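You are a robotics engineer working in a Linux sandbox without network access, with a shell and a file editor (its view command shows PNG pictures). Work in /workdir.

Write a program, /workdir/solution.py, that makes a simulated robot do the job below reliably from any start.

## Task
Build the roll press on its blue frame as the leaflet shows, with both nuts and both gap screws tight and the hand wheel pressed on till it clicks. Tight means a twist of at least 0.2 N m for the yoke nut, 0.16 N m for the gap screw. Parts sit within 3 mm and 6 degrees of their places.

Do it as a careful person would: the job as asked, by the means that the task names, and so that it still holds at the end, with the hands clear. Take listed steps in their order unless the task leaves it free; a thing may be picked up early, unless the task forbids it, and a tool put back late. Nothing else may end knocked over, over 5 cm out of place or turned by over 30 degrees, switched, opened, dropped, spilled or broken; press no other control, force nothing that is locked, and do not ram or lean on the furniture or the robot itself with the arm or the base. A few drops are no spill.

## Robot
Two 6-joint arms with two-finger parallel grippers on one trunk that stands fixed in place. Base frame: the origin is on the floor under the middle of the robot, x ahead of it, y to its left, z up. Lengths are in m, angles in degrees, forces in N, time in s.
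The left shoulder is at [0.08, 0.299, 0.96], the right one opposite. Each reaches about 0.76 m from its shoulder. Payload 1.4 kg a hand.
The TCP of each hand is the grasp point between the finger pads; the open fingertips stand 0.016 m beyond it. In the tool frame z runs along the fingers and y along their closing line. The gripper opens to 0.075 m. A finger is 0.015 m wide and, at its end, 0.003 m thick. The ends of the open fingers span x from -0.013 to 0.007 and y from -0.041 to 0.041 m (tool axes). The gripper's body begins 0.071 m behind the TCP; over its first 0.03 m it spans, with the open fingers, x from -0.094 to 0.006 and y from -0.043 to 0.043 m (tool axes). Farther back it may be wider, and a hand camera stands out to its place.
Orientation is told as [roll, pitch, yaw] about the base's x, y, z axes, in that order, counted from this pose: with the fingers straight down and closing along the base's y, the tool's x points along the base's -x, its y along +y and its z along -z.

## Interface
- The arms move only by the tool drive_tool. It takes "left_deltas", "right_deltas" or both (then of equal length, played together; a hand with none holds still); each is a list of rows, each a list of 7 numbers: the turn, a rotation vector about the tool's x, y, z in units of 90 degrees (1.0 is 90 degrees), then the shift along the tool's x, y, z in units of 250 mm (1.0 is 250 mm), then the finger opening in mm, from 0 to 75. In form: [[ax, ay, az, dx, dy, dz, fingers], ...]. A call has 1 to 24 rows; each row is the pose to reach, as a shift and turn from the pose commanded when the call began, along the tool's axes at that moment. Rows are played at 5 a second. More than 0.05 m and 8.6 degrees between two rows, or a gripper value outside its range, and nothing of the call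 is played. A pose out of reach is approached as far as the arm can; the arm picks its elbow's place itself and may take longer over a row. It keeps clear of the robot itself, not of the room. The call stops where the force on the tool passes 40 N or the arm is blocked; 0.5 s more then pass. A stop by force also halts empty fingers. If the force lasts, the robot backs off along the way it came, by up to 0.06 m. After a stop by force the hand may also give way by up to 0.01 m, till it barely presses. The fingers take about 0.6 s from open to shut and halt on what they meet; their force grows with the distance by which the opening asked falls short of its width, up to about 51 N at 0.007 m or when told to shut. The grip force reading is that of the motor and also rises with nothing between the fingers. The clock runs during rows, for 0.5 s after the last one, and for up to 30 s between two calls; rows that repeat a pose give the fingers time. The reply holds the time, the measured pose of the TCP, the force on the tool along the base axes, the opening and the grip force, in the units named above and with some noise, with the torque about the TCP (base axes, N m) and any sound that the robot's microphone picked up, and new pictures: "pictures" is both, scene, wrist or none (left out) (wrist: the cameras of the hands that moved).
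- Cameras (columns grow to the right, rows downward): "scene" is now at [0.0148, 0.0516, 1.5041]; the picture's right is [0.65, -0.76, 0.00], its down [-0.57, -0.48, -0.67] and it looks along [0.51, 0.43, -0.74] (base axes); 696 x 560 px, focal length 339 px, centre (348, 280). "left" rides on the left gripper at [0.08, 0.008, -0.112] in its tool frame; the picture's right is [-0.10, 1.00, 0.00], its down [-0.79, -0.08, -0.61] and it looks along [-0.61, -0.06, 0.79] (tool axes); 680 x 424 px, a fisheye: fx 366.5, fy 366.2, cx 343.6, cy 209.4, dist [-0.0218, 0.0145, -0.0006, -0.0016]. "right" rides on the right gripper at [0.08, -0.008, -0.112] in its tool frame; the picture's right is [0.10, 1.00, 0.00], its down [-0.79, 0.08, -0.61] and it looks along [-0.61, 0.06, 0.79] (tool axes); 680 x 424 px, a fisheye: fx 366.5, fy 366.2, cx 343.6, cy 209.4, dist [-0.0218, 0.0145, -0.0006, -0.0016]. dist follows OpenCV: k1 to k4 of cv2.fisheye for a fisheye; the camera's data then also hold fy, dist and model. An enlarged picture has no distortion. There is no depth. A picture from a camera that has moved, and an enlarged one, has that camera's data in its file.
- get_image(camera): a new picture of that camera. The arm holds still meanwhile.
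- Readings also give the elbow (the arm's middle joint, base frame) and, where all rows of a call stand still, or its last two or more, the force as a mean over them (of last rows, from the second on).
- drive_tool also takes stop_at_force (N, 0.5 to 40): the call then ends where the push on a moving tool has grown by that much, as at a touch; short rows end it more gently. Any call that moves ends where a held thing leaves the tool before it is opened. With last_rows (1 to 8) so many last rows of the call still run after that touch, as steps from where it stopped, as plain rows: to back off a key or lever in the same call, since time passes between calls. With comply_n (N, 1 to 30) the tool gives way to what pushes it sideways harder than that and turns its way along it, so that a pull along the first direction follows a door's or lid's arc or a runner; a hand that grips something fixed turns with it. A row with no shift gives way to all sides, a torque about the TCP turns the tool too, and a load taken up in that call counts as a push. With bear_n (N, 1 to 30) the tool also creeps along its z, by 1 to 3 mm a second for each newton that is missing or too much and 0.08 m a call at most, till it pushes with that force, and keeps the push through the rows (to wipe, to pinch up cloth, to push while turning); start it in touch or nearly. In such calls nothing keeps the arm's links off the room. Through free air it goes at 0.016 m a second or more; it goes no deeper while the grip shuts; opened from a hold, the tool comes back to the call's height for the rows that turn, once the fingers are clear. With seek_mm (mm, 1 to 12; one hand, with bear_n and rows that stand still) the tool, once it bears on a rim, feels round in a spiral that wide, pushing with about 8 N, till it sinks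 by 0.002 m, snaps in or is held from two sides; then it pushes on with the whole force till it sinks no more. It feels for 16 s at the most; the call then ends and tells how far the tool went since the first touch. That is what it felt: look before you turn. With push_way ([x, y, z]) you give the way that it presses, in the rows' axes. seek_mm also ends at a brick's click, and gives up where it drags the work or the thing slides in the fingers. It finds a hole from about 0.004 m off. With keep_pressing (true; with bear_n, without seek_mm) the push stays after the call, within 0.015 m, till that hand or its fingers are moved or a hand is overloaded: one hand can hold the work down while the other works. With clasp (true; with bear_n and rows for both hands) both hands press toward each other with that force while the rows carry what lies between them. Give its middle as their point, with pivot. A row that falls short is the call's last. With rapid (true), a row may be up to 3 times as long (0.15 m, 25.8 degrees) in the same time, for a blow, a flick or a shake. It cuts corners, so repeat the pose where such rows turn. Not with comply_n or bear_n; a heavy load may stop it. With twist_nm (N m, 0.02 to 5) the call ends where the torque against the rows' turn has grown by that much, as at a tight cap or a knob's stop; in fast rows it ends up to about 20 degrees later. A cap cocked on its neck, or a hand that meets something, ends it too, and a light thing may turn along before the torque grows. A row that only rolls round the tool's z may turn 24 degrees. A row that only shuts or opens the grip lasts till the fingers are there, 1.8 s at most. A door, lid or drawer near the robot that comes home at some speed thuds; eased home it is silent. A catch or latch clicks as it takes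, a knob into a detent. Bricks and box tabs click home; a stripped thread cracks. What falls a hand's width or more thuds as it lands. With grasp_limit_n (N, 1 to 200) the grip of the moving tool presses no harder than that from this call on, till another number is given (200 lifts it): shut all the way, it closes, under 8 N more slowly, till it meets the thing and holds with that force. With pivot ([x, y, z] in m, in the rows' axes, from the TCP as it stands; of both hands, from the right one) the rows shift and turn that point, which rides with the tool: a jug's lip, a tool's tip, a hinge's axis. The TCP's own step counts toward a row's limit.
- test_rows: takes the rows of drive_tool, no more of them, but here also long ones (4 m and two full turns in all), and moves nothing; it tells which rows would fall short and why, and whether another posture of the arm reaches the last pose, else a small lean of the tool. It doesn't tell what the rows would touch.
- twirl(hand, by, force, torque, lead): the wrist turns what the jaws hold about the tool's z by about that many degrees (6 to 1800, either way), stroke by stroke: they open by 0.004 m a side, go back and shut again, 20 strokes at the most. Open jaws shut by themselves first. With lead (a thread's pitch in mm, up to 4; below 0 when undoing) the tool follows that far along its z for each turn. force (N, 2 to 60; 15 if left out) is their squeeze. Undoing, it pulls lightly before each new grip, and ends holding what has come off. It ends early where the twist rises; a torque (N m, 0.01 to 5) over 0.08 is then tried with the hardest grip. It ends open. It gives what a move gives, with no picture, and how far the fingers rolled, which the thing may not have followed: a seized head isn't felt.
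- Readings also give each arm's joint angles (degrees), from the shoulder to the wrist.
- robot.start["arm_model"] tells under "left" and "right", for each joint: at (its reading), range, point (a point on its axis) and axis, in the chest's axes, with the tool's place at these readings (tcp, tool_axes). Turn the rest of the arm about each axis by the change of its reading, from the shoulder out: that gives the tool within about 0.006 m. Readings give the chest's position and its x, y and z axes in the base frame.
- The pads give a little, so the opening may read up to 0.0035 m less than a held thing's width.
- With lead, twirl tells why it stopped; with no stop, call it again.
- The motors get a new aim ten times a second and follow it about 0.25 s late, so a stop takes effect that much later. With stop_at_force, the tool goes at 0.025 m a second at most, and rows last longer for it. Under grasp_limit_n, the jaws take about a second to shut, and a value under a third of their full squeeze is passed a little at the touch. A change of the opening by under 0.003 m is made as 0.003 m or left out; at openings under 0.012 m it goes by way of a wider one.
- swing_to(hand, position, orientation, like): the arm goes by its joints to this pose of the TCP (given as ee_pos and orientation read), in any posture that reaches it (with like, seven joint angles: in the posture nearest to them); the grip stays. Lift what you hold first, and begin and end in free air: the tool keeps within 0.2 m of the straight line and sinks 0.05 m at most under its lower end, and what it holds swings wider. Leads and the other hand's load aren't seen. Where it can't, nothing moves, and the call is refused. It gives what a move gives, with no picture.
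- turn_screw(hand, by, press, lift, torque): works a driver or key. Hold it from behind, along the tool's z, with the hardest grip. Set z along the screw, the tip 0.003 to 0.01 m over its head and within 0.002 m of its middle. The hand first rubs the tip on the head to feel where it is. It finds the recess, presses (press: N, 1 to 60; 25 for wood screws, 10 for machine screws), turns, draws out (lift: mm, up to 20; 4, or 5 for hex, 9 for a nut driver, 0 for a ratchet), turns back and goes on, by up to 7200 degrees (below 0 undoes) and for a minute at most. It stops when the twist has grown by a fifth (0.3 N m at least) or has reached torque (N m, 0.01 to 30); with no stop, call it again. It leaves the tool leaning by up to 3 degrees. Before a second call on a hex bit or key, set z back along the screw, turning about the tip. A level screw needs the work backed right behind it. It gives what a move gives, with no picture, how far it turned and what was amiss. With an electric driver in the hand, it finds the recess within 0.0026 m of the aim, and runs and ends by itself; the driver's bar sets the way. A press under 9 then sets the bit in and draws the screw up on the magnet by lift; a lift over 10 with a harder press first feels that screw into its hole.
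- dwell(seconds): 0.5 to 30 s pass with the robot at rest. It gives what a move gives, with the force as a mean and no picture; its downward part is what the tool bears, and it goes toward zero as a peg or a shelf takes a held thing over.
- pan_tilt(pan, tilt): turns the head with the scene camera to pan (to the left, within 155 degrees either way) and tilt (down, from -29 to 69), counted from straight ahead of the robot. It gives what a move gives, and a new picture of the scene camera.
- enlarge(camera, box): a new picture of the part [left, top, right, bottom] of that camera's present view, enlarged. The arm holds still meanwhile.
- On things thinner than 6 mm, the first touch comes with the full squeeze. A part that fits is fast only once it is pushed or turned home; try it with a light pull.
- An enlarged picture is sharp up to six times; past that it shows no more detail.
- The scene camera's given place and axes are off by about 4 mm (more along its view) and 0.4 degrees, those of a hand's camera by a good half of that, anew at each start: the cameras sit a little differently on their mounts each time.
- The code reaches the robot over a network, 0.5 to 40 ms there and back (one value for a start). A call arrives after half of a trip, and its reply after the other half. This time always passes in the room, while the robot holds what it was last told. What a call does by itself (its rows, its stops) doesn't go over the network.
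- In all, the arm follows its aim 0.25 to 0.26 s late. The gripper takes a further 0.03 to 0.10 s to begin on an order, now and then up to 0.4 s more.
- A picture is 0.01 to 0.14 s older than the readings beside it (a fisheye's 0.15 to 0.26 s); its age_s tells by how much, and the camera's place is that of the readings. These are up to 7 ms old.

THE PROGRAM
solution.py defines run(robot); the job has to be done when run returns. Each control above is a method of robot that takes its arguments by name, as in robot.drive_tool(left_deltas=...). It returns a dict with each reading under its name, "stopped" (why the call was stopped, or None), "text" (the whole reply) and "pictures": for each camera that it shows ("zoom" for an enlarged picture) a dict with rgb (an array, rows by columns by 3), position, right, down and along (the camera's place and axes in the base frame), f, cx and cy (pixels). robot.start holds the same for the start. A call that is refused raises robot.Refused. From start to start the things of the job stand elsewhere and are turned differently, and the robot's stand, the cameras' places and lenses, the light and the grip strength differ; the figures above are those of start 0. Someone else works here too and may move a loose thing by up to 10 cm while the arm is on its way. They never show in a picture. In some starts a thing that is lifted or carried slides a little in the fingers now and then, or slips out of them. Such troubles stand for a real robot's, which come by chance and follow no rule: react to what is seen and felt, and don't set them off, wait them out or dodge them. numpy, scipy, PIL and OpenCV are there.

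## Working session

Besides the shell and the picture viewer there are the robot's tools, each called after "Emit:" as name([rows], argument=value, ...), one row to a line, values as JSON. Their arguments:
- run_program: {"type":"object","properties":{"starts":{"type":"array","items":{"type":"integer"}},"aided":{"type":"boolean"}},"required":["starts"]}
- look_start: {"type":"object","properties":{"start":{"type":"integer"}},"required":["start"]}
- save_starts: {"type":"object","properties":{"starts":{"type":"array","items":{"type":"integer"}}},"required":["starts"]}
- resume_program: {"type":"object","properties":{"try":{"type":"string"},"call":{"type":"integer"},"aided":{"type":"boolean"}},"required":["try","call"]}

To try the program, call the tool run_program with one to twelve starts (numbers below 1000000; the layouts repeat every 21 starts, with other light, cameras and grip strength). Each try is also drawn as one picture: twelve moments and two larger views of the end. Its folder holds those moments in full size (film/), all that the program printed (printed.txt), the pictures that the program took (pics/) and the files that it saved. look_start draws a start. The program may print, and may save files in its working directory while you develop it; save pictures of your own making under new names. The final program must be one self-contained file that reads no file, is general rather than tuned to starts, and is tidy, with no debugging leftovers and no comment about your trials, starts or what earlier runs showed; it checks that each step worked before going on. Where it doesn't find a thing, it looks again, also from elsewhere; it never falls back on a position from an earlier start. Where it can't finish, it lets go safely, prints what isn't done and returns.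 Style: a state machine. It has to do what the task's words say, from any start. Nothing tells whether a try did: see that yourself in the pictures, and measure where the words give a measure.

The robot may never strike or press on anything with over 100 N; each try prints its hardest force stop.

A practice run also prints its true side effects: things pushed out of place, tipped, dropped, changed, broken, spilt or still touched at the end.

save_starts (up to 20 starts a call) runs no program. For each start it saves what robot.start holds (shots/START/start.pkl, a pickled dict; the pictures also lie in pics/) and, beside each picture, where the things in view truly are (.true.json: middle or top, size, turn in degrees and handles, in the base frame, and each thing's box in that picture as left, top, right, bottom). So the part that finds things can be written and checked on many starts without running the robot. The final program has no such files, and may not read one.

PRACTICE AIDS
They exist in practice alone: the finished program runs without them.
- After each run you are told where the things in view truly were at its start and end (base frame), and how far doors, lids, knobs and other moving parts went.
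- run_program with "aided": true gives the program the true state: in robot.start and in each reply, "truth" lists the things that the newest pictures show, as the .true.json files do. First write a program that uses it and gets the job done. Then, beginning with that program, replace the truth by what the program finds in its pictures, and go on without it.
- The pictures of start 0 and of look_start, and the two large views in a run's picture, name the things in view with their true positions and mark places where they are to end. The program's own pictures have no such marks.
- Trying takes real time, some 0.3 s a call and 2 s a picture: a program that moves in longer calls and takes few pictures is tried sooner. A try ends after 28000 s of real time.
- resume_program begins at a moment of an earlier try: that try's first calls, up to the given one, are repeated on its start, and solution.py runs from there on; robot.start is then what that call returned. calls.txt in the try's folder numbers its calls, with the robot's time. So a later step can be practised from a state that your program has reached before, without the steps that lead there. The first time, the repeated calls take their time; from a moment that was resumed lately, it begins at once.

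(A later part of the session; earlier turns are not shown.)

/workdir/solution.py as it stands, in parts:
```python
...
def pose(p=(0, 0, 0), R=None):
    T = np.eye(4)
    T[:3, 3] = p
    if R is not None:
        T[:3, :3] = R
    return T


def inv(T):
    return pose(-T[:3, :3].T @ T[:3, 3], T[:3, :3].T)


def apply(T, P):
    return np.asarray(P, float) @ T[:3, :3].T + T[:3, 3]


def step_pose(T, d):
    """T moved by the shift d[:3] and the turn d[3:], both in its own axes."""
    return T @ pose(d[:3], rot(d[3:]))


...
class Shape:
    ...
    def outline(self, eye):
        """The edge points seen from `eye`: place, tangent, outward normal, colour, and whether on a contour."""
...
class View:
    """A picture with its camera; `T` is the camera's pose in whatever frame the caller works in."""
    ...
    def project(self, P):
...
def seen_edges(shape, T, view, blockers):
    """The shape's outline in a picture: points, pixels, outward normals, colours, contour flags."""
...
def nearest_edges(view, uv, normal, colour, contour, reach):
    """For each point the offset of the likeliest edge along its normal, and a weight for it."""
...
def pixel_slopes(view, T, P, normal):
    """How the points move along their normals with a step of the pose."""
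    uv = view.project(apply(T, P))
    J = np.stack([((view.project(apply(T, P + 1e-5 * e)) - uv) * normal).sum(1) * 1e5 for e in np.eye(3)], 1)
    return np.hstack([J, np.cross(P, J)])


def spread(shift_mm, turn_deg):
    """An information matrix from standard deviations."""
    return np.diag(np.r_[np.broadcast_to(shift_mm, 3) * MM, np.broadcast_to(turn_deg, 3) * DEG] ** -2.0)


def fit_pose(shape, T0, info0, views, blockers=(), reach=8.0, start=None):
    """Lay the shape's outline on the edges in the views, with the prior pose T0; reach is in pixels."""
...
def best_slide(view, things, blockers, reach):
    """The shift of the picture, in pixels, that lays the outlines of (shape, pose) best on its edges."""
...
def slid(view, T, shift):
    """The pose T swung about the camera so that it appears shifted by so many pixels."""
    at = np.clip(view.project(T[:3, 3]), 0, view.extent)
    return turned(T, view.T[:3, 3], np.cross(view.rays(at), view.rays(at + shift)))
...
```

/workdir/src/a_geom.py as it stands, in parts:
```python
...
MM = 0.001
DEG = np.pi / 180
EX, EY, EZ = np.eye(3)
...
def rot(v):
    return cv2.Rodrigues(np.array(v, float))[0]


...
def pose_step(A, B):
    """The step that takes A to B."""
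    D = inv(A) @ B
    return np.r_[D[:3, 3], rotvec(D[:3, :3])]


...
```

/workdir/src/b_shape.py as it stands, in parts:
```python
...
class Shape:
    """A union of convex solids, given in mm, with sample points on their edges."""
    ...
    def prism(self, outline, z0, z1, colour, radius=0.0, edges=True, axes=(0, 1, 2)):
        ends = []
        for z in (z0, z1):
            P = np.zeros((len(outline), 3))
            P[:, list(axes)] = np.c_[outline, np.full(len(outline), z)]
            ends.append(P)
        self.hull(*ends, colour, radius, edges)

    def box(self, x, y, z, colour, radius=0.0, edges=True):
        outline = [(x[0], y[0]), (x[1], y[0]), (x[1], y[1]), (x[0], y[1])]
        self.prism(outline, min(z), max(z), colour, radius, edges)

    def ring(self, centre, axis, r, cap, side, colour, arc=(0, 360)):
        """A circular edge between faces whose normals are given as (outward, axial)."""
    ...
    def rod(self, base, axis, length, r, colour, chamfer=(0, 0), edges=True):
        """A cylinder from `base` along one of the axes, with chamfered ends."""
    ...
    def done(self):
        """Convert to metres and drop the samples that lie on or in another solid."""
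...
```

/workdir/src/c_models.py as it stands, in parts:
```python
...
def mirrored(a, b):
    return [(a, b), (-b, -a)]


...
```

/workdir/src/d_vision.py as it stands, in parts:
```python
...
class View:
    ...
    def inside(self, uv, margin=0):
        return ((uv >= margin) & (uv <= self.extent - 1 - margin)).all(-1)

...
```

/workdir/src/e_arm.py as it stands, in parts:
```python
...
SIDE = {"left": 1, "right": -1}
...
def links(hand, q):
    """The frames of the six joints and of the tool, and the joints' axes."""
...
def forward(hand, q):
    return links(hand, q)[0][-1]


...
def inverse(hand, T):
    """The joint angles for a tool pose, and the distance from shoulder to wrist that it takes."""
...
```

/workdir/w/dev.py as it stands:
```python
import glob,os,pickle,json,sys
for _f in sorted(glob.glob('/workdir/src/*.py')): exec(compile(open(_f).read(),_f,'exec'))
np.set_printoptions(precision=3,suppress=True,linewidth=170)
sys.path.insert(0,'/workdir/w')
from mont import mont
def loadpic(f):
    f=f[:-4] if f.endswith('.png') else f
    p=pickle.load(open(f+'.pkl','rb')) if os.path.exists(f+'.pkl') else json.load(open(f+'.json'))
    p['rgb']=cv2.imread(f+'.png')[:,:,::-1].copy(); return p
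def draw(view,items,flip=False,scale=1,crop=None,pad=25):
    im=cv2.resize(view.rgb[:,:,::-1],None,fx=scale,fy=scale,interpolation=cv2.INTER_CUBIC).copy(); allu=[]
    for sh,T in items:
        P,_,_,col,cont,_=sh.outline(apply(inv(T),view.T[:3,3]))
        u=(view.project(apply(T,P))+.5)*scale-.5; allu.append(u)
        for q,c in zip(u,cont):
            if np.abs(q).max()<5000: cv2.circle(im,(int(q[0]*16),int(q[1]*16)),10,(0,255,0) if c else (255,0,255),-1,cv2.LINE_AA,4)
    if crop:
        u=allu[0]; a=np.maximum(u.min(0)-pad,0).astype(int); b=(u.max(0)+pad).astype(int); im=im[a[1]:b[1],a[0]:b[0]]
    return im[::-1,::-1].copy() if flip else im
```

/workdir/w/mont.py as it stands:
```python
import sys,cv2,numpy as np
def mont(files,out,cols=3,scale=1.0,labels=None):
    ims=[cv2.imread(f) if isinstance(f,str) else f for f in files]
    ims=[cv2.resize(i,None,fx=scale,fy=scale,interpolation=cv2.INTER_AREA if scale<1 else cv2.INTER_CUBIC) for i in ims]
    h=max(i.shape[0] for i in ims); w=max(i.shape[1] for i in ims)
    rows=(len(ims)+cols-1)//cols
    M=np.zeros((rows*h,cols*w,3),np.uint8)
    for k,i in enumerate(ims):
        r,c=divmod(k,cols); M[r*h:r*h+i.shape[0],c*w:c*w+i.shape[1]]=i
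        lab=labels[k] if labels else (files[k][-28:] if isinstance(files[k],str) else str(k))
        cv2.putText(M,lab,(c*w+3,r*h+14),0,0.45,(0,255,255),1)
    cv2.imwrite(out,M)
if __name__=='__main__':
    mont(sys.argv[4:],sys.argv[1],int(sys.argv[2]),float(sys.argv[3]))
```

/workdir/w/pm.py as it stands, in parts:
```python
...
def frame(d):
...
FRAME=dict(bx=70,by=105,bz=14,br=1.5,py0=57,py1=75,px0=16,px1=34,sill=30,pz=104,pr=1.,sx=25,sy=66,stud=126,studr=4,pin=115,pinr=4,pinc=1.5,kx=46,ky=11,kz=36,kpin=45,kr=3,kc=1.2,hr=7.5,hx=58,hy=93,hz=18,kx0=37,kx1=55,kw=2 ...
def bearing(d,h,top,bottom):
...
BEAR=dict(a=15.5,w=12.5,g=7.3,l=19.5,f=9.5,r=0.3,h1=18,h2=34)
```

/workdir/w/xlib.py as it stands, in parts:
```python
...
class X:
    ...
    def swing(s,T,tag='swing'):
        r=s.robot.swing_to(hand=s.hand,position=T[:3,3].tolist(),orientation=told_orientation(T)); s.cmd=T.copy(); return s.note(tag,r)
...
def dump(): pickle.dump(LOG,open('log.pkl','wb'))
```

```bash
cd /workdir
cat > w/ba.py <<'E'
from pm import *
def bundle(build,d,obs,free,sig=1.0,reaches=(6,4,3,2.5,2.5),fix={},crease=0.25):
    """obs: list of [view,T,(blockers)] ; refines dims and poses"""
    d=dict(d); d0=dict(d)
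    for r in reaches:
        S=[build(d,o) for o in obs] if build.__code__.co_argcount==2 else [build(d)]*len(obs)
        SP=[]
        for k in free:
            e=dict(d); e[k]+=1e-4
            SP.append([build(e,o) for o in obs] if build.__code__.co_argcount==2 else [build(e)]*len(obs))
        n=len(free); N=n+6*len(obs); rows=[]
        for i,o in enumerate(obs):
            v,T=o[:2]; bl=o[2] if len(o)>2 else []
            P,uv,nm,col,cont,idx=seen_edges(S[i],T,v,bl)
            off,w=nearest_edges(v,uv,nm,col,cont,r); w=w*np.where(cont,1,crease/.25)
            J=np.zeros((len(P),N)); J[:,n+6*i:n+6*i+6]=pixel_slopes(v,T,P,nm)
            eye=apply(inv(T),v.T[:3,3])
            for j in range(n):
                s=SP[j][i]
                if len(s.P)!=len(S[i].P): print('count changed',free[j]); continue
                h=s.hides; s.hides=lambda e,p,g: np.zeros(len(p),bool)
                Q,_,_,_,_,ix=s.outline(eye); s.hides=h
                full=np.full((len(s.P),3),np.nan); full[ix]=Q
                J[:,j]=np.nan_to_num(((v.project(apply(T,full[idx]))-uv)*nm).sum(1)/1e-4)
            J[np.abs(J[:,:n]).max(1)>100]=0
            rows.append((J,off,w))
        J,off,w0=(np.concatenate(x) for x in zip(*rows)); x=np.zeros(N)
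        sg=np.array([fix.get(k,sig) for k in free]); pr=np.r_[1/sg**2,np.tile(np.diag(spread(20,10)),len(obs))]
        for k in (3,2,1.4,1,1):
            w=w0/(1+((off-J@x)/(k*max(.6,r/4)))**2)**2
            H=J.T@(J*w[:,None])/9+np.diag(pr); x=np.linalg.solve(H,J.T@(w*off)/9-pr*np.r_[[d[k]-d0[k] for k in free],np.zeros(N-n)])
        for j,k in enumerate(free): d[k]+=x[j]
        for i,o in enumerate(obs): o[1]=step_pose(o[1],x[n+6*i:n+6*i+6])
        res=off-J@x; print('r',r,'median',np.median(np.abs(res[w0>.3])).round(3),end='; ')
    sd=np.sqrt(np.diag(np.linalg.inv(H)))
    print(); print(', '.join('%s=%.2f(%.2f)'%(k,d[k],sd[j]) for j,k in enumerate(free)))
    return d
E
cat > w/t3.py <<'E'
from ba import *
S=frame(FRAME); D='runs/009_start1/'; T=pose([.601,.015,.74]); obs=[]
for n in ['b%02d'%k for k in range(32)]+['s0','s1','s2']:
    v=View(loadpic(D+n)); s,m=best_slide(v,[(S,T)],[],70); f=fit_pose(S,T,spread(10,5),[v],reach=30,start=slid(v,T,s))
    print(n,round(f.share,2),f.count,end='; ')
    if f.share>.35 and f.count>250: obs.append([v,f.T])
d=bundle(frame,FRAME,obs,list(FRAME),fix={'by':.001})
pickle.dump(d,open('w/frame_d.pkl','wb'))
E
time python3 w/t3.py
```

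```text
b00 0.55 328; b01 0.77 373; b02 0.62 483; b03 0.53 463; b04 0.61 514; b05 0.55 490; b06 0.55 501; b07 0.56 324; b08 0.58 494; b09 0.62 530; b10 0.61 185; b11 0.5 333; b12 0.52 454; b13 0.6 519; b14 0.64 610; b15 0.36 152; b16 0.6 543; b17 0.68 623; b18 0.62 556; b19 0.68 631; b20 0.62 453; b21 0.49 404; b22 0.64 489; b23 0.66 611; b24 0.71 445; b25 0.62 549; b26 0.67 553; b27 0.71 517; b28 0.33 233; b29 0.69 567; b30 0.64 406; b31 0.59 486; s0 0.8 769; s1 0.77 743; s2 0.79 758; r 6 median 0.36; r 4 median 0.313; r 3 median 0.293; r 2.5 median 0.279; r 2.5 median 0.277; 
bx=69.42(0.10), by=105.00(0.00), bz=12.63(0.23), br=1.04(0.33), py0=57.46(0.08), py1=75.22(0.08), px0=15.76(0.10), px1=35.99(0.10), sill=31.30(0.22), pz=105.53(0.20), pr=1.90(0.23), sx=25.71(0.09), sy=66.19(0.09), stud=127.55(0.26), studr=3.81(0.07), pin=115.25(0.26), pinr=3.93(0.10), pinc=-0.08(0.19), kx=46.27(0.10), ky=11.05(0.08), kz=35.45(0.20), kpin=44.37(0.24), kr=2.91(0.08), kc=-0.14(0.13), hr=7.10(0.09), hx=58.16(0.11), hy=93.35(0.12), hz=18.66(0.22), kx0=36.02(0.15), kx1=56.23(0.16), kw=21.95(0.11), kbr=2.78(0.41)
real	0m23.788s
user	0m40.291s
sys	0m1.387s
```

```bash
cd /workdir; cat > w/t3.py <<'E'
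from ba import *
d=pickle.load(open('w/frame_d.pkl','rb')); d.update(sy=66,hx=58,hy=93,sx=26,kx=46,ky=11,pinc=1.,kc=1.,br=2,pr=1.5,kbr=1.5)
S=frame(d); D='runs/009_start1/'; T=pose([.601,.015,.74]); obs=[]
for n in ['b%02d'%k for k in range(32)]+['s0','s1','s2']+['../008_start1/fr1_0','../008_start1/fr2_0']:
    v=View(loadpic(D+n)); s,m=best_slide(v,[(S,T)],[],70); f=fit_pose(S,T,spread(10,5),[v],reach=30,start=slid(v,T,s))
    if f.share>.35 and f.count>250: obs.append([v,f.T])
d=bundle(frame,d,obs,[k for k in FRAME if k not in('sy','hx','hy','kx','ky','pinc','kc')],reaches=(4,3,2.5,2.5,2.5),crease=.1)
pickle.dump(d,open('w/frame_d.pkl','wb')); S=frame(d)
ims=[draw(obs[-2][0],[(S,obs[-2][1])],True,2.5)[500:1450,400:1300],draw(obs[-1][0],[(S,obs[-1][1])],True,2.5)[650:1600,750:1700]]
mont(ims,'w/m1.png',2)
E
time python3 w/t3.py
```

```text
r 4 median 0.31; r 3 median 0.285; r 2.5 median 0.278; r 2.5 median 0.276; r 2.5 median 0.277; 
bx=69.16(0.13), by=104.53(0.10), bz=12.51(0.23), br=0.94(0.32), py0=57.17(0.07), py1=74.94(0.07), px0=15.64(0.09), px1=35.92(0.08), sill=31.25(0.21), pz=105.26(0.20), pr=2.05(0.21), sx=25.72(0.08), stud=127.32(0.26), studr=3.81(0.07), pin=115.90(0.26), pinr=3.90(0.08), kz=35.46(0.20), kpin=45.20(0.23), kr=2.93(0.06), hr=6.95(0.09), hz=18.79(0.22), kx0=35.80(0.15), kx1=56.12(0.14), kw=21.95(0.11), kbr=3.17(0.38)
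real	0m23.982s
user	0m39.922s
sys	0m1.524s
```

View /workdir/w/m1.png

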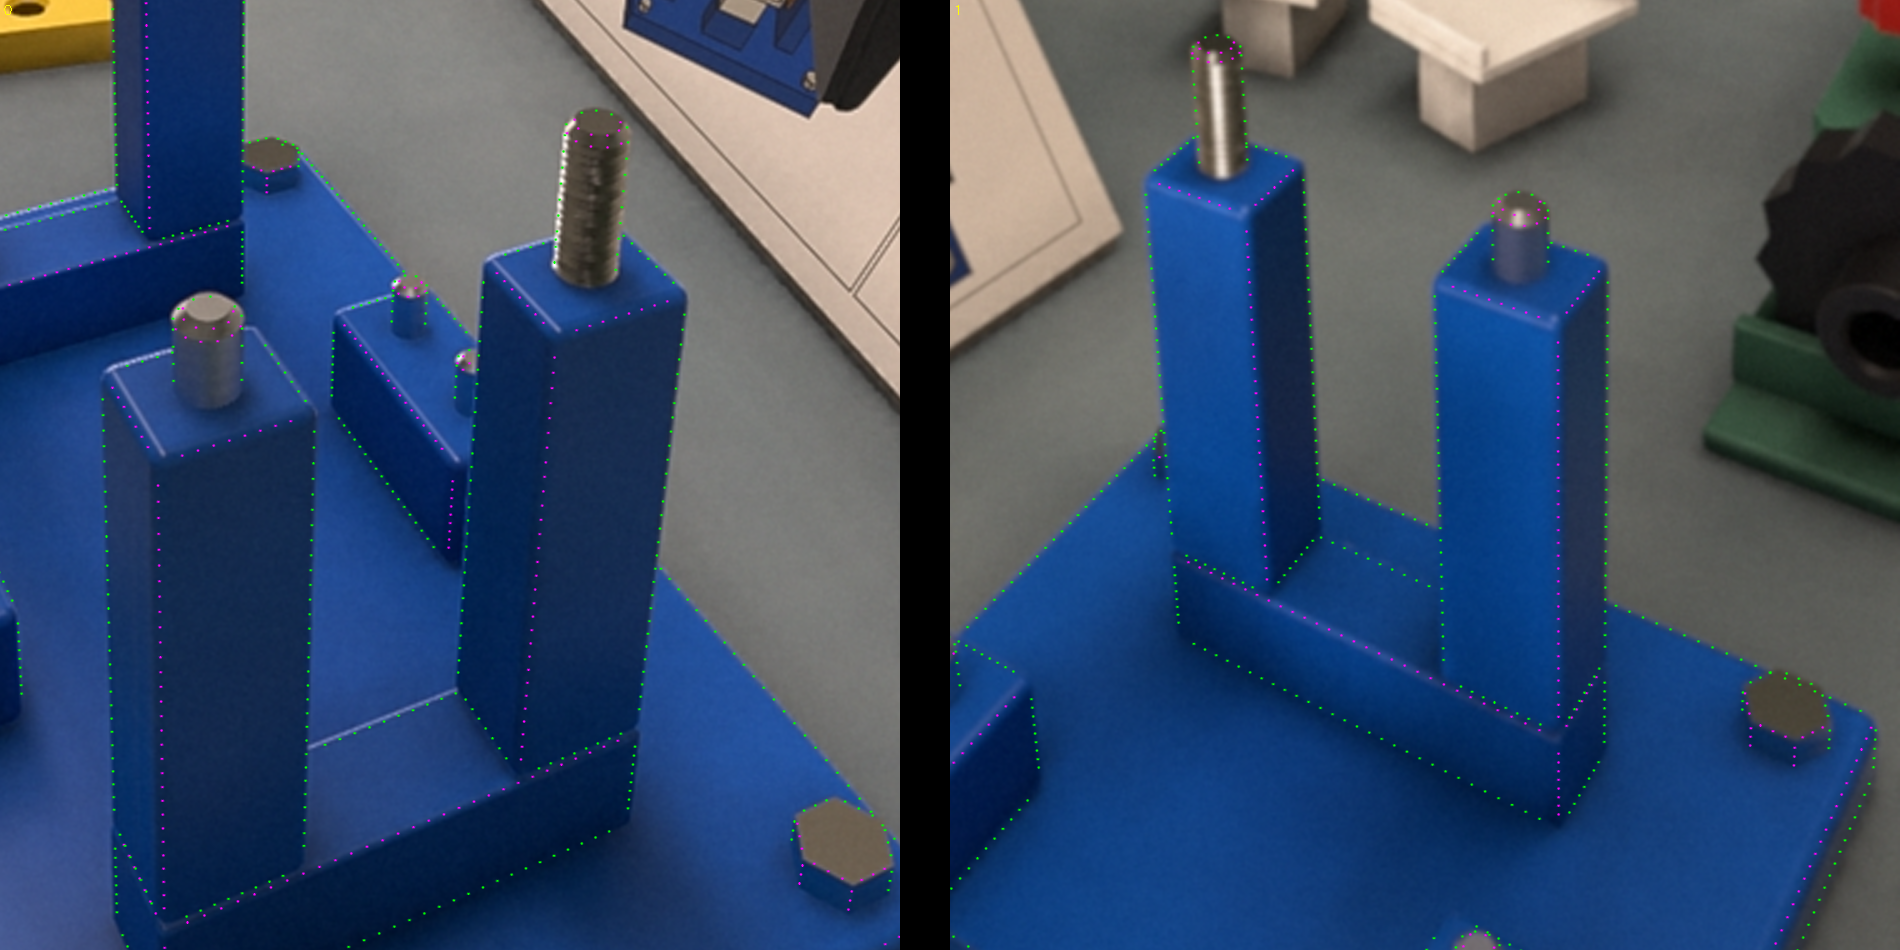

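```bash
cd /workdir; cat > w/t4.py <<'E'
from ba import *
d=pickle.load(open('w/frame_d.pkl','rb'))
S=frame(d); D='runs/009_start1/'; T=pose([.601,.015,.74]); obs=[]
for e in pickle.load(open(D+'log.pkl','rb')):
    if e['tag']!='pic': continue
    v=View(loadpic(D+e['name'])); s,m=best_slide(v,[(S,T)],[],70); f=fit_pose(S,T,spread(10,5),[v],reach=30,start=slid(v,T,s)); f=fit_pose(S,T,spread(20,10),[v],reach=5,start=f.T)
    obs.append(dict(name=e['name'],hand=e['hand'],cmd=e['cmd'],T=e['T'],told=v.told,CF=inv(f.T)@v.T,share=f.share,count=f.count,cov=np.linalg.inv(f.info)))
pickle.dump(obs,open('w/obs9.pkl','wb'))
E
python3 w/t4.py; cat > w/t5.py <<'E'
from dev import *
from scipy.optimize import least_squares
obs=[o for o in pickle.load(open('w/obs9.pkl','rb')) if o['share']>.55 and o['count']>250]
U=np.r_[[MM]*3,[DEG]*3]
M={}
for h in SIDE:
    Ms=[inv(o['T'])@o['told'] for o in obs if o['hand']==h]
    m=np.mean([pose_step(Ms[0],x) for x in Ms],0); M[h]=step_pose(Ms[0],m); print(h,M[h][:3].round(4).tolist())
for o in obs:
    h=o['hand']; o['q']=inverse(h,o['told']@inv(M[h]))[0]; o['qc']=inverse(h,o['cmd'])[0]
def gravity(h,q):
    fr,ax=links(h,q); tau=np.zeros(6)
    ms=[(1,[0,0,.132],1.5),(2,[.122,0,.05],1.0),(3,[.05,0,0],.45),(4,[.02,0,0],.4),(5,[.08,0,-.01],.7)]
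    for k,c,m in ms:
        P=apply(fr[k],c)
        for j in range(k+1): tau[j]+=ax[j]@np.cross(P-fr[j][:3,3],[0,0,-9.81*m])
    return tau
for o in obs: o['g']=gravity(o['hand'],o['q'])
def run(terms):
    def pred(x,o):
        k=0 if o['hand']=='left' else 1; y=x[6+30*k:36+30*k]
        dq=y[:6]*DEG+('g' in terms)*y[12:18]*DEG*o['g']+('b' in terms)*y[18:24]*np.clip((o['qc']-o['q'])/DEG,-1,1)*DEG+('s' in terms)*y[24:30]*.01*o['q']
        return inv(step_pose(pose([.601,.015,.74]),x[:6]*U))@step_pose(forward(o['hand'],o['q']+dq)@M[o['hand']],y[6:12]*U)
    def res(x,raw=False):
        r=np.array([pose_step(pred(x,o),o['CF'])/U for o in obs])
        if raw: return r
        sg=np.r_[[5,5,3,.1,.1,1],np.tile(np.r_[[2]*6,[2.5]*3,[.25]*3,[2]*6,[1]*6,[2]*6],2)]
        return np.r_[(r/[.5,.5,.5,.12,.12,.12]).ravel(),x/sg]
    x=least_squares(res,np.zeros(66),loss='soft_l1').x; r=res(x,True)
    print(terms,'rms',np.sqrt((r**2).mean(0)),'F',x[:6])
    for k in (0,1):
        y=x[6+30*k:36+30*k]; print('  off',y[:6].round(2),'mount',y[6:12].round(2)); 
        if terms: print('   g',y[12:18].round(2),'b',y[18:24].round(2),'s',y[24:].round(2))
    return r
run(''); run('g'); r=run('gb')
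for o,x in list(zip(obs,r))[:22:2]: print(o['name'],x.round(2),(np.sqrt(np.diag(o['cov']))/U).round(2))
E
python3 w/t5.py
```

```text
left [[-0.097, -0.7875, -0.6086, 0.0803], [0.9953, -0.0762, -0.06, 0.0075], [0.0009, -0.6115, 0.7912, -0.1126]]
right [[0.0977, -0.7877, -0.6083, 0.08], [0.9952, 0.0773, 0.0597, -0.007], [0.0, -0.6112, 0.7915, -0.1116]]
 rms [1.245 1.401 0.747 0.245 0.23  0.107] F [-11.488 -22.273   1.08    0.012   0.102  -1.648]
  off [ 1.56 -0.01  0.2  -2.51 -0.55 -0.16] mount [1.29 1.3  0.03 0.3  0.13 0.06]
  off [-2.32  0.02  0.73  2.27 -0.82 -4.49] mount [0.45 1.37 0.83 0.46 0.11 0.03]
g rms [1.222 1.387 0.746 0.248 0.206 0.098] F [-13.098 -20.791   1.121   0.032   0.183  -1.513]
  off [ 1.51 -1.11 -0.05 -2.34 -0.49 -0.06] mount [1.39 0.48 0.46 0.1  0.18 0.08]
   g [0.   0.06 0.1  0.11 1.43 0.64] b [-0.  0. -0. -0. -0. -0.] s [ 0.  0. -0.  0.  0.  0.]
  off [-2.19  0.27  0.29  2.47 -0.73 -4.42] mount [0.78 1.02 1.57 0.08 0.15 0.04]
   g [ 0.   -0.02  0.03  0.49  2.09  0.46] b [0. 0. 0. 0. 0. 0.] s [0. 0. 0. 0. 0. 0.]
gb rms [0.648 1.347 0.527 0.228 0.116 0.088] F [-13.147 -21.543   0.747   0.009   0.168  -1.727]
  off [ 1.48 -1.23  0.17 -2.33 -0.52 -0.22] mount [ 1.57 -0.22  1.17  0.07  0.08  0.02]
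   g [0.   0.07 0.06 0.18 0.58 1.36] b [-0.56 -0.1  -0.08 -0.11 -0.17 -0.19] s [-0.  0.  0. -0.  0. -0.]
  off [-2.26  0.04 -0.55  2.75 -0.91 -4.33] mount [ 1.04  1.22  0.24  0.04 -0.02 -0.08]
   g [0.   0.03 0.14 0.11 1.3  0.19] b [-0.35 -0.13 -0.09 -0.18 -0.2  -0.24] s [0. 0. 0. 0. 0. 0.]
a00 [-0.69 -0.15 -0.38 -0.1  -0.03  0.03] [0.19 0.08 0.18 0.06 0.1  0.06]
a02 [-0.71 -0.06  0.2  -0.02 -0.07 -0.01] [0.24 0.08 0.22 0.06 0.12 0.08]
a04 [-0.83 -0.61  0.02  0.08  0.01  0.04] [0.18 0.07 0.17 0.06 0.11 0.06]
a06 [ 0.25 -0.5  -0.13 -0.07  0.06 -0.03] [0.18 0.08 0.16 0.06 0.12 0.06]
a08 [ 0.54  0.11  0.28  0.09 -0.05 -0.05] [0.21 0.08 0.19 0.06 0.1  0.07]
a10 [ 0.36  0.12  0.54  0.03  0.07 -0.04] [0.22 0.09 0.21 0.06 0.11 0.07]
a12 [ 0.79 -0.2   0.49  0.04  0.19  0.  ] [0.19 0.07 0.18 0.06 0.1  0.07]
a14 [-0.87 -0.54 -0.27  0.05 -0.03  0.04] [0.18 0.08 0.17 0.06 0.1  0.07]
a16 [ 0.2   0.08 -0.04 -0.01  0.02 -0.01] [0.19 0.08 0.17 0.06 0.11 0.06]
a18 [ 0.18  0.07  0.15 -0.05 -0.   -0.03] [0.19 0.08 0.18 0.06 0.12 0.06]
a20 [-0.28  0.62  0.32 -0.02 -0.02 -0.01] [0.18 0.07 0.17 0.06 0.11 0.06]
```

```bash
cd /workdir; cat >> w/t5.py <<'E'
print()
F=pose([.601,.015,.74]); h='left'
o0=obs[0]; 
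for o in obs:
    if o['name'][0]!='a': continue
    Tt=F@o['CF']@inv(M[h]); qt=inverse(h,Tt)[0]
    print(o['name'],'cmd-read',((o['qc']-o['q'])/DEG).round(2),'true-read',((qt-o['q'])/DEG).round(2),'tcp',((Tt[:3,3]-(o['told']@inv(M[h]))[:3,3])*1000).round(1))
E
python3 w/t5.py | tail -24 | sed 's/  */ /g'
```

```text
a00 cmd-read [-0.14 1.39 -1.04 -0.5 0.63 -0.7 ] true-read [-1.02 -0.34 0.76 -2.76 -1.03 -0.86] tcp [9.9 3.5 2.8]
a01 cmd-read [-0.5 1.8 -1.57 0.72 0.39 -0.79] true-read [-1.03 -0. 0.25 -2.47 -1.17 -0.92] tcp [10.5 3.2 2.4]
a02 cmd-read [-0.11 -0.13 1.4 -0.53 0.59 -0.45] true-read [-1.06 0.01 0.22 -2.53 -1.12 -0.9 ] tcp [10.9 3.3 2.6]
a03 cmd-read [ 0.12 -1.81 1.6 -1.64 0.78 -0.1 ] true-read [-1.26 0.19 0.05 -2.41 -1.11 -0.99] tcp [11.8 4.9 1.3]
a04 cmd-read [ 0.43 -2.27 1.14 -1.34 0.89 0.24] true-read [-1.36 0.12 0.27 -2.49 -1.07 -1.02] tcp [11.5 6. 0.7]
a05 cmd-read [ 0.47 -2.4 1.46 -1.44 0.95 0.58] true-read [-1.4 0.09 0.35 -2.71 -1.03 -1.14] tcp [12.2 6.1 0.9]
a06 cmd-read [ 0.1 -0.67 -0.96 -0.34 0.69 0.23] true-read [-1.31 -0.22 0.88 -2.9 -1.08 -1.08] tcp [10.5 5.8 0.8]
a07 cmd-read [-0.14 1.03 -1.51 0.71 0.47 -0.15] true-read [-1.1 -0.2 0.7 -2.73 -1.09 -1. ] tcp [10. 4.1 1.8]
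a08 cmd-read [-0.45 0.02 0.33 -0.21 0. -0.77] true-read [-1.06 -0.07 0.34 -2.54 -1.17 -0.93] tcp [10.4 3.2 2.5]
a09 cmd-read [-0.44 -0.82 1.42 -0.95 -0.38 -0.8 ] true-read [-0.95 0.04 0.05 -2.41 -1.01 -0.87] tcp [10.7 2.5 3.1]
a10 cmd-read [ 0.11 0.09 -0.32 -0.16 0.02 -0.06] true-read [-1.36 -0.01 0.27 -2.53 -1.04 -1.01] tcp [11.7 6.3 2.3]
a11 cmd-read [ 0.42 1.03 -1. 0.59 0.47 0.52] true-read [-1.42 -0.03 0.46 -2.59 -1.11 -1.07] tcp [11.5 6.9 1.5]
a12 cmd-read [ 0.34 1.36 -1.13 0.89 0.87 0.53] true-read [-1.52 -0.18 0.55 -2.72 -1.12 -1.09] tcp [12.2 7.5 2.7]
a13 cmd-read [ 0.43 1.57 -1.61 1.1 0.94 0.58] true-read [-1.4 -0.3 0.64 -2.74 -1.09 -1.07] tcp [11.7 6.6 3.3]
a14 cmd-read [-0.11 0.43 0.47 0.03 0.47 -0.11] true-read [-1.03 -0.17 0.55 -2.7 -1.06 -0.94] tcp [10.3 3.2 2.5]
a15 cmd-read [-0.44 -0.55 1.07 -0.92 0.06 -0.72] true-read [-0.97 -0.07 0.35 -2.63 -1.06 -0.88] tcp [10.5 2.4 2.5]
a16 cmd-read [-0.41 -0.75 -0.36 0.71 0.06 -0.67] true-read [-1. -0.13 0.61 -2.79 -1.01 -0.9 ] tcp [10.3 3.1 1.8]
a17 cmd-read [-0.39 -0.96 -0.9 0.83 0.07 -0.68] true-read [-1.03 -0.17 0.69 -2.83 -1.03 -0.94] tcp [10.3 3.3 1.7]
a18 cmd-read [-0.36 -0.76 0.62 -0.84 0.07 -0.68] true-read [-1.03 -0.13 0.54 -2.68 -1.03 -0.93] tcp [10.3 3.3 1.9]
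a19 cmd-read [-0.36 -0.48 1.01 -1.4 0.04 -0.68] true-read [-1.04 -0.09 0.48 -2.6 -1.05 -0.97] tcp [10.2 3.4 1.8]
a20 cmd-read [-0.31 -0.17 1.19 -1.5 0.06 -0.6 ] true-read [-1.03 -0.02 0.12 -2.4 -1.03 -0.92] tcp [10.8 3. 3.1]
a21 cmd-read [-0.3 0.06 1.42 -1.58 0.05 -0.62] true-read [-1.04 -0.13 0.47 -2.51 -1.05 -0.95] tcp [9.9 3.6 2.2]
a22 cmd-read [-0.26 -0.26 0.15 0.03 0.05 -0.61] true-read [-1.02 -0.16 0.57 -2.73 -1.02 -0.94] tcp [10.2 3.3 2.2]
a23 cmd-read [-0.24 -0.5 -1.08 0.85 0.05 -0.58] true-read [-1.02 -0.14 0.67 -2.93 -1.02 -0.93] tcp [10.5 3.1 1.7]
```

```bash
cd /workdir
cat >> w/pm.py <<'E'
def yoke(d):
    s=Shape(1.8); h=12; c=d['c']; X=d['X']
    for sy in (-1,1):
        a,b=sorted((sy*d['y0'],sy*d['y1']))
        s.prism([(-X,a+c),(-X+c,a),(X-c,a),(X,a+c),(X,b-c),(X-c,b),(-X+c,b),(-X,b-c)],0,d['h'],'yellow',d['r'])
        for x in (-d['sx'],0,d['sx']): s.ring(np.array([x,sy*d['sy'],d['h']]),EZ,d['hr'],(0,1),(-1,1),'yellow'); s.solids.append(s.solids[-1]) if 0 else None
    s.box((-d['w'],d['w']),(-d['y0'],d['y0']),(d['z0'],d['z1']),'yellow',d['r'])
    return s.done()
YOKE=dict(X=35.7,y0=54,y1=78,c=3,h=12,r=0.8,sx=25.7,sy=66,hr=5.5,w=11,z0=0,z1=12)
def roll(d,long):
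    s=Shape(1.5)
    s.rod((0,-d['b'],0),EY,2*d['b'],d['R'],'steel')
    for sg in (-1,1): s.rod((0,sg*d['b'],0),sg*EY,d['s']-d['b'],d['sr'],'steel')
    s.rod((0,d['s'],0),EY,d['g0']-d['s'],d['jr'],'steel'); s.rod((0,d['g0'],0),EY,d['g1']-d['g0'],d['gr'],'black')
    e=d['e2'] if long else d['e']
    s.rod((0,-d['s'],0),-EY,e-d['s'],d['jr'],'steel')
    if long: s.rod((0,-e,0),-EY,d['t']-e,d['tr'],'steel',(0,1))
    return s.done()
ROLL=dict(b=36,R=15.5,s=53,sr=9,g0=81,g1=90,gr=18.3,jr=6.8,e=81,e2=81,t=102,tr=6)
def nut(d):
    s=Shape(1.); s.rod((0,0,0),EZ,d['z'],d['br'],'bronze'); s.rod((0,0,d['z']),EZ,d['h']-d['z'],d['R'],'bronze'); s.ring(np.array([0,0,d['h']]),EZ,d['hr'],(0,1),(-1,0),'bronze'); return s.done()
NUT=dict(z=6,br=7.5,h=18,R=11.2,hr=4.4)
def screw(d):
    s=Shape(1.2); s.rod((0,0,0),EZ,d['z'],d['r'],'steel'); s.rod((0,0,d['z']),EZ,d['h']-d['z'],d['R'],'red'); return s.done()
SCREW=dict(z=38,r=3.9,h=53,R=15)
def table(d):
    s=Shape(1.5); s.box((-d['fx'],d['fx']),(-d['fy'],d['fy']),(0,d['z0']),'white',d['r']); s.box((-d['x'],d['x']),(-d['y'],d['y']),(d['z0'],d['z1']),'white',d['r'])
    for y in mirrored(d['yi'],d['y']): s.box((-d['x'],d['x']),y,(d['z1'],d['h']),'white',d['r'])
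    return s.done()
TABLE=dict(fx=10,fy=21,z0=28,z1=32,x=21,y=27,yi=24,h=37,r=.5)
def wheel(d):
    s=Shape(1.5); s.rod((0,0,0),EY,d['t'],d['R'],'black'); s.rod((0,d['t'],0),EY,d['e']-d['t'],d['hr'],'black'); s.rod((0,0,0),-EY,d['c'],d['cr'],'steel'); s.ring(np.array([0,d['e'],0]),EY,d['br'],(0,1),(-1,0),'black'); return s.done()
WHEEL=dict(t=15,R=29.5,e=32.5,hr=11,c=1.5,cr=10,br=6.3)
E
cat > w/t6.py <<'E'
from ba import *
D='runs/008_start1/'
def P(x,y,z,yaw): return pose([x,y,z],rot(yaw*DEG*EZ))
def collect(S,T,names,reach=150,tag=None,ims=None):
    out=[]
    for n in names:
        v=View(loadpic(D+n)); r=reach if n[0]!='s' else 25
        u=v.project(T[:3,3])
        if not v.inside(u,-60): continue
        s,m=best_slide(v,[(S,T)],[],r); f=fit_pose(S,T,spread(15,4),[v],reach=24 if n[0]!='s' else 6,start=slid(v,T,s)); f=fit_pose(S,T,spread(15,4),[v],reach=8,start=f.T)
        print(n,round(m,2),round(f.share,2),f.count,end='; ')
        if f.share>.25: out.append([v,f.T,[],tag,n])
    return out
ims=[]
def show(S,o): ims.append(cv2.resize((im:=draw(o[0],[(S,o[1])],o[4][0]!='s',2,1)),None,fx=480/max(im.shape),fy=480/max(im.shape),interpolation=cv2.INTER_AREA))
K={'up':('h1',1,0),'down':('h1',0,1),'dbl':('h2',1,1)}
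def bb(d,o): k=K[o[3]]; return bearing(d,d[k[0]],k[1],k[2])
obs=[]
for tag,T,names in [('dbl',P(.465,-.071,.74,12),['db_0','db2_0','s1']),('dbl',P(.397,-.028,.74,-8),['db2_1','s1']),('down',P(.394,-.081,.74,-3),['db2_2','s1']),('up',P(.475,.01,.74,-19),['db_3','db2_3','s1']),('up',P(.472,.091,.74,-14),['s1'])]:
    obs+=collect(bb(BEAR,[0,0,0,tag]),T,names,tag=tag)
d=bundle(bb,BEAR,obs,list(BEAR),fix={'w':.01},crease=.5)
for o in obs[1:4:2]+obs[5:6]+obs[8:9]: show(bb(d,o),o)
for build,d0,fix,items in [(yoke,YOKE,{'sy':.01},[(P(.638,.264,.74,-11),['yk_0','rl_0','s3'])]),(nut,NUT,{'h':.2},[(P(.427,-.329,.74,0),['yn_0','s2']),(P(.391,-.188,.74,0),['s2'])]),(screw,SCREW,{'h':.01},[(P(.565,-.272,.744,0),['gs_0','s5']),(P(.568,-.332,.744,0),['gs_0','s5'])]),(table,TABLE,{'y':.01},[(P(.732,-.252,.74,9),['ft_0','ft2_0','s5']),(P(.663,-.248,.74,-21),['ft_0','ft2_0','s5'])]),(wheel,WHEEL,{'e':.2},[(P(.54,-.188,.776,-1),['hw_0','hw2_0','s5'])])]:
    obs=[]
    for T,names in items: obs+=collect(build(d0),T,names,100)
    d=bundle(build,d0,obs,list(d0),sig=2,fix=fix,crease=.5,reaches=(12,8,6,4,3,3))
    show(build(d),obs[0]); 
    if build in(table,wheel): show(build(d),obs[-2])
def rb(d,o): return roll(d,o[3])
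obs=collect(roll(ROLL,1),P(.5044,.2388,.771,15),['s0','rl_0','rl2_0'],60,1)+collect(roll(ROLL,0),P(.435,.2197,.771,15),['s0','rl2_0'],60,0)
d=bundle(rb,ROLL,obs,list(ROLL),sig=2,fix={'t':.3,'g1':.3},reaches=(12,8,6,4,3,3)); show(rb(d,obs[0]),obs[0])
mont(ims,'w/m1.png',4)
E
time python3 w/t6.py
```

```text
db_0 0.38 0.61 158; db2_0 0.67 0.6 157; s1 0.72 0.96 245; db2_1 0.69 0.65 167; s1 0.84 0.94 240; db2_2 0.54 0.7 121; s1 0.85 0.92 156; db_3 0.49 0.61 123; db2_3 0.86 0.75 141; s1 0.78 0.95 183; s1 0.79 0.96 187; r 6 median 0.299; r 4 median 0.276; r 3 median 0.259; r 2.5 median 0.245; r 2.5 median 0.235; 
a=14.95(0.06), w=12.50(0.01), g=7.41(0.05), l=19.60(0.09), f=9.88(0.08), r=-0.33(0.12), h1=17.81(0.18), h2=34.41(0.25)
yk_0 0.83 0.55 173; rl_0 0.83 0.67 220; s3 0.85 0.97 331; r 12 median 0.181; r 8 median 0.134; r 6 median 0.14; r 4 median 0.139; r 3 median 0.136; r 3 median 0.135; 
X=36.03(0.56), y0=53.84(0.75), y1=78.08(1.04), c=3.22(0.28), h=11.06(0.59), r=0.20(0.78), sx=25.70(2.00), sy=66.00(0.01), hr=5.50(2.00), w=12.13(0.28), z0=0.41(0.37), z1=10.75(0.58)
yn_0 0.69 0.45 60; s2 0.85 0.98 131; s2 0.84 0.98 125; r 12 median 0.355; r 8 median 0.255; r 6 median 0.216; r 4 median 0.184; r 3 median 0.152; r 3 median 0.151; 
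z=6.75(0.37), br=7.18(0.42), h=17.99(0.20), R=11.61(0.20), hr=4.40(2.00)
gs_0 0.57 0.42 80; s5 0.71 0.56 99; gs_0 0.66 0.42 80; s5 0.66 0.59 107; r 12 median 0.874; r 8 median 0.869; r 6 median 0.816; r 4 median 0.772; r 3 median 0.687; r 3 median 0.715; 
z=40.05(0.32), r=3.95(0.14), h=53.00(0.01), R=15.30(0.27)
ft_0 0.52 0.76 225; ft2_0 0.48 0.44 131; s5 0.54 0.67 200; ft_0 0.46 0.68 199; ft2_0 0.5 0.53 139; s5 0.68 0.84 262; r 12 median 0.628; r 8 median 0.23; r 6 median 0.175; r 4 median 0.17; r 3 median 0.115; r 3 median 0.152; 
fx=9.52(0.29), fy=19.96(0.15), z0=29.74(0.48), z1=29.87(0.48), x=21.91(0.20), y=27.00(0.01), yi=23.98(0.13), h=35.78(0.52), r=0.25(0.28)
hw_0 0.55 0.3 73; hw2_0 0.51 0.3 64; s5 0.64 0.66 126; r 12 median 1.003; r 8 median 0.9; r 6 median 0.772; r 4 median 0.624; r 3 median 0.514; r 3 median 0.501; 
t=13.54(0.22), R=30.52(0.29), e=32.49(0.19), hr=11.76(0.17), c=1.60(0.25), cr=10.05(0.19), br=6.30(2.00)
s0 0.47 0.53 230; rl_0 0.46 0.4 189; rl2_0 0.4 0.34 146; s0 0.47 0.64 255; rl2_0 0.4 0.51 160; r 12 median 0.986; r 8 median 0.911; r 6 median 0.65; r 4 median 0.496; r 3 median 0.445; r 3 median 0.441; 
b=34.69(0.20), R=16.39(0.11), s=53.34(0.31), sr=8.58(0.25), g0=81.32(0.39), g1=90.00(0.27), gr=17.73(0.24), jr=4.19(0.16), e=81.59(0.64), e2=81.34(1.35), t=101.98(0.28), tr=4.08(0.29)
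real	0m13.386s
user	0m15.537s
sys	0m0.349s
```

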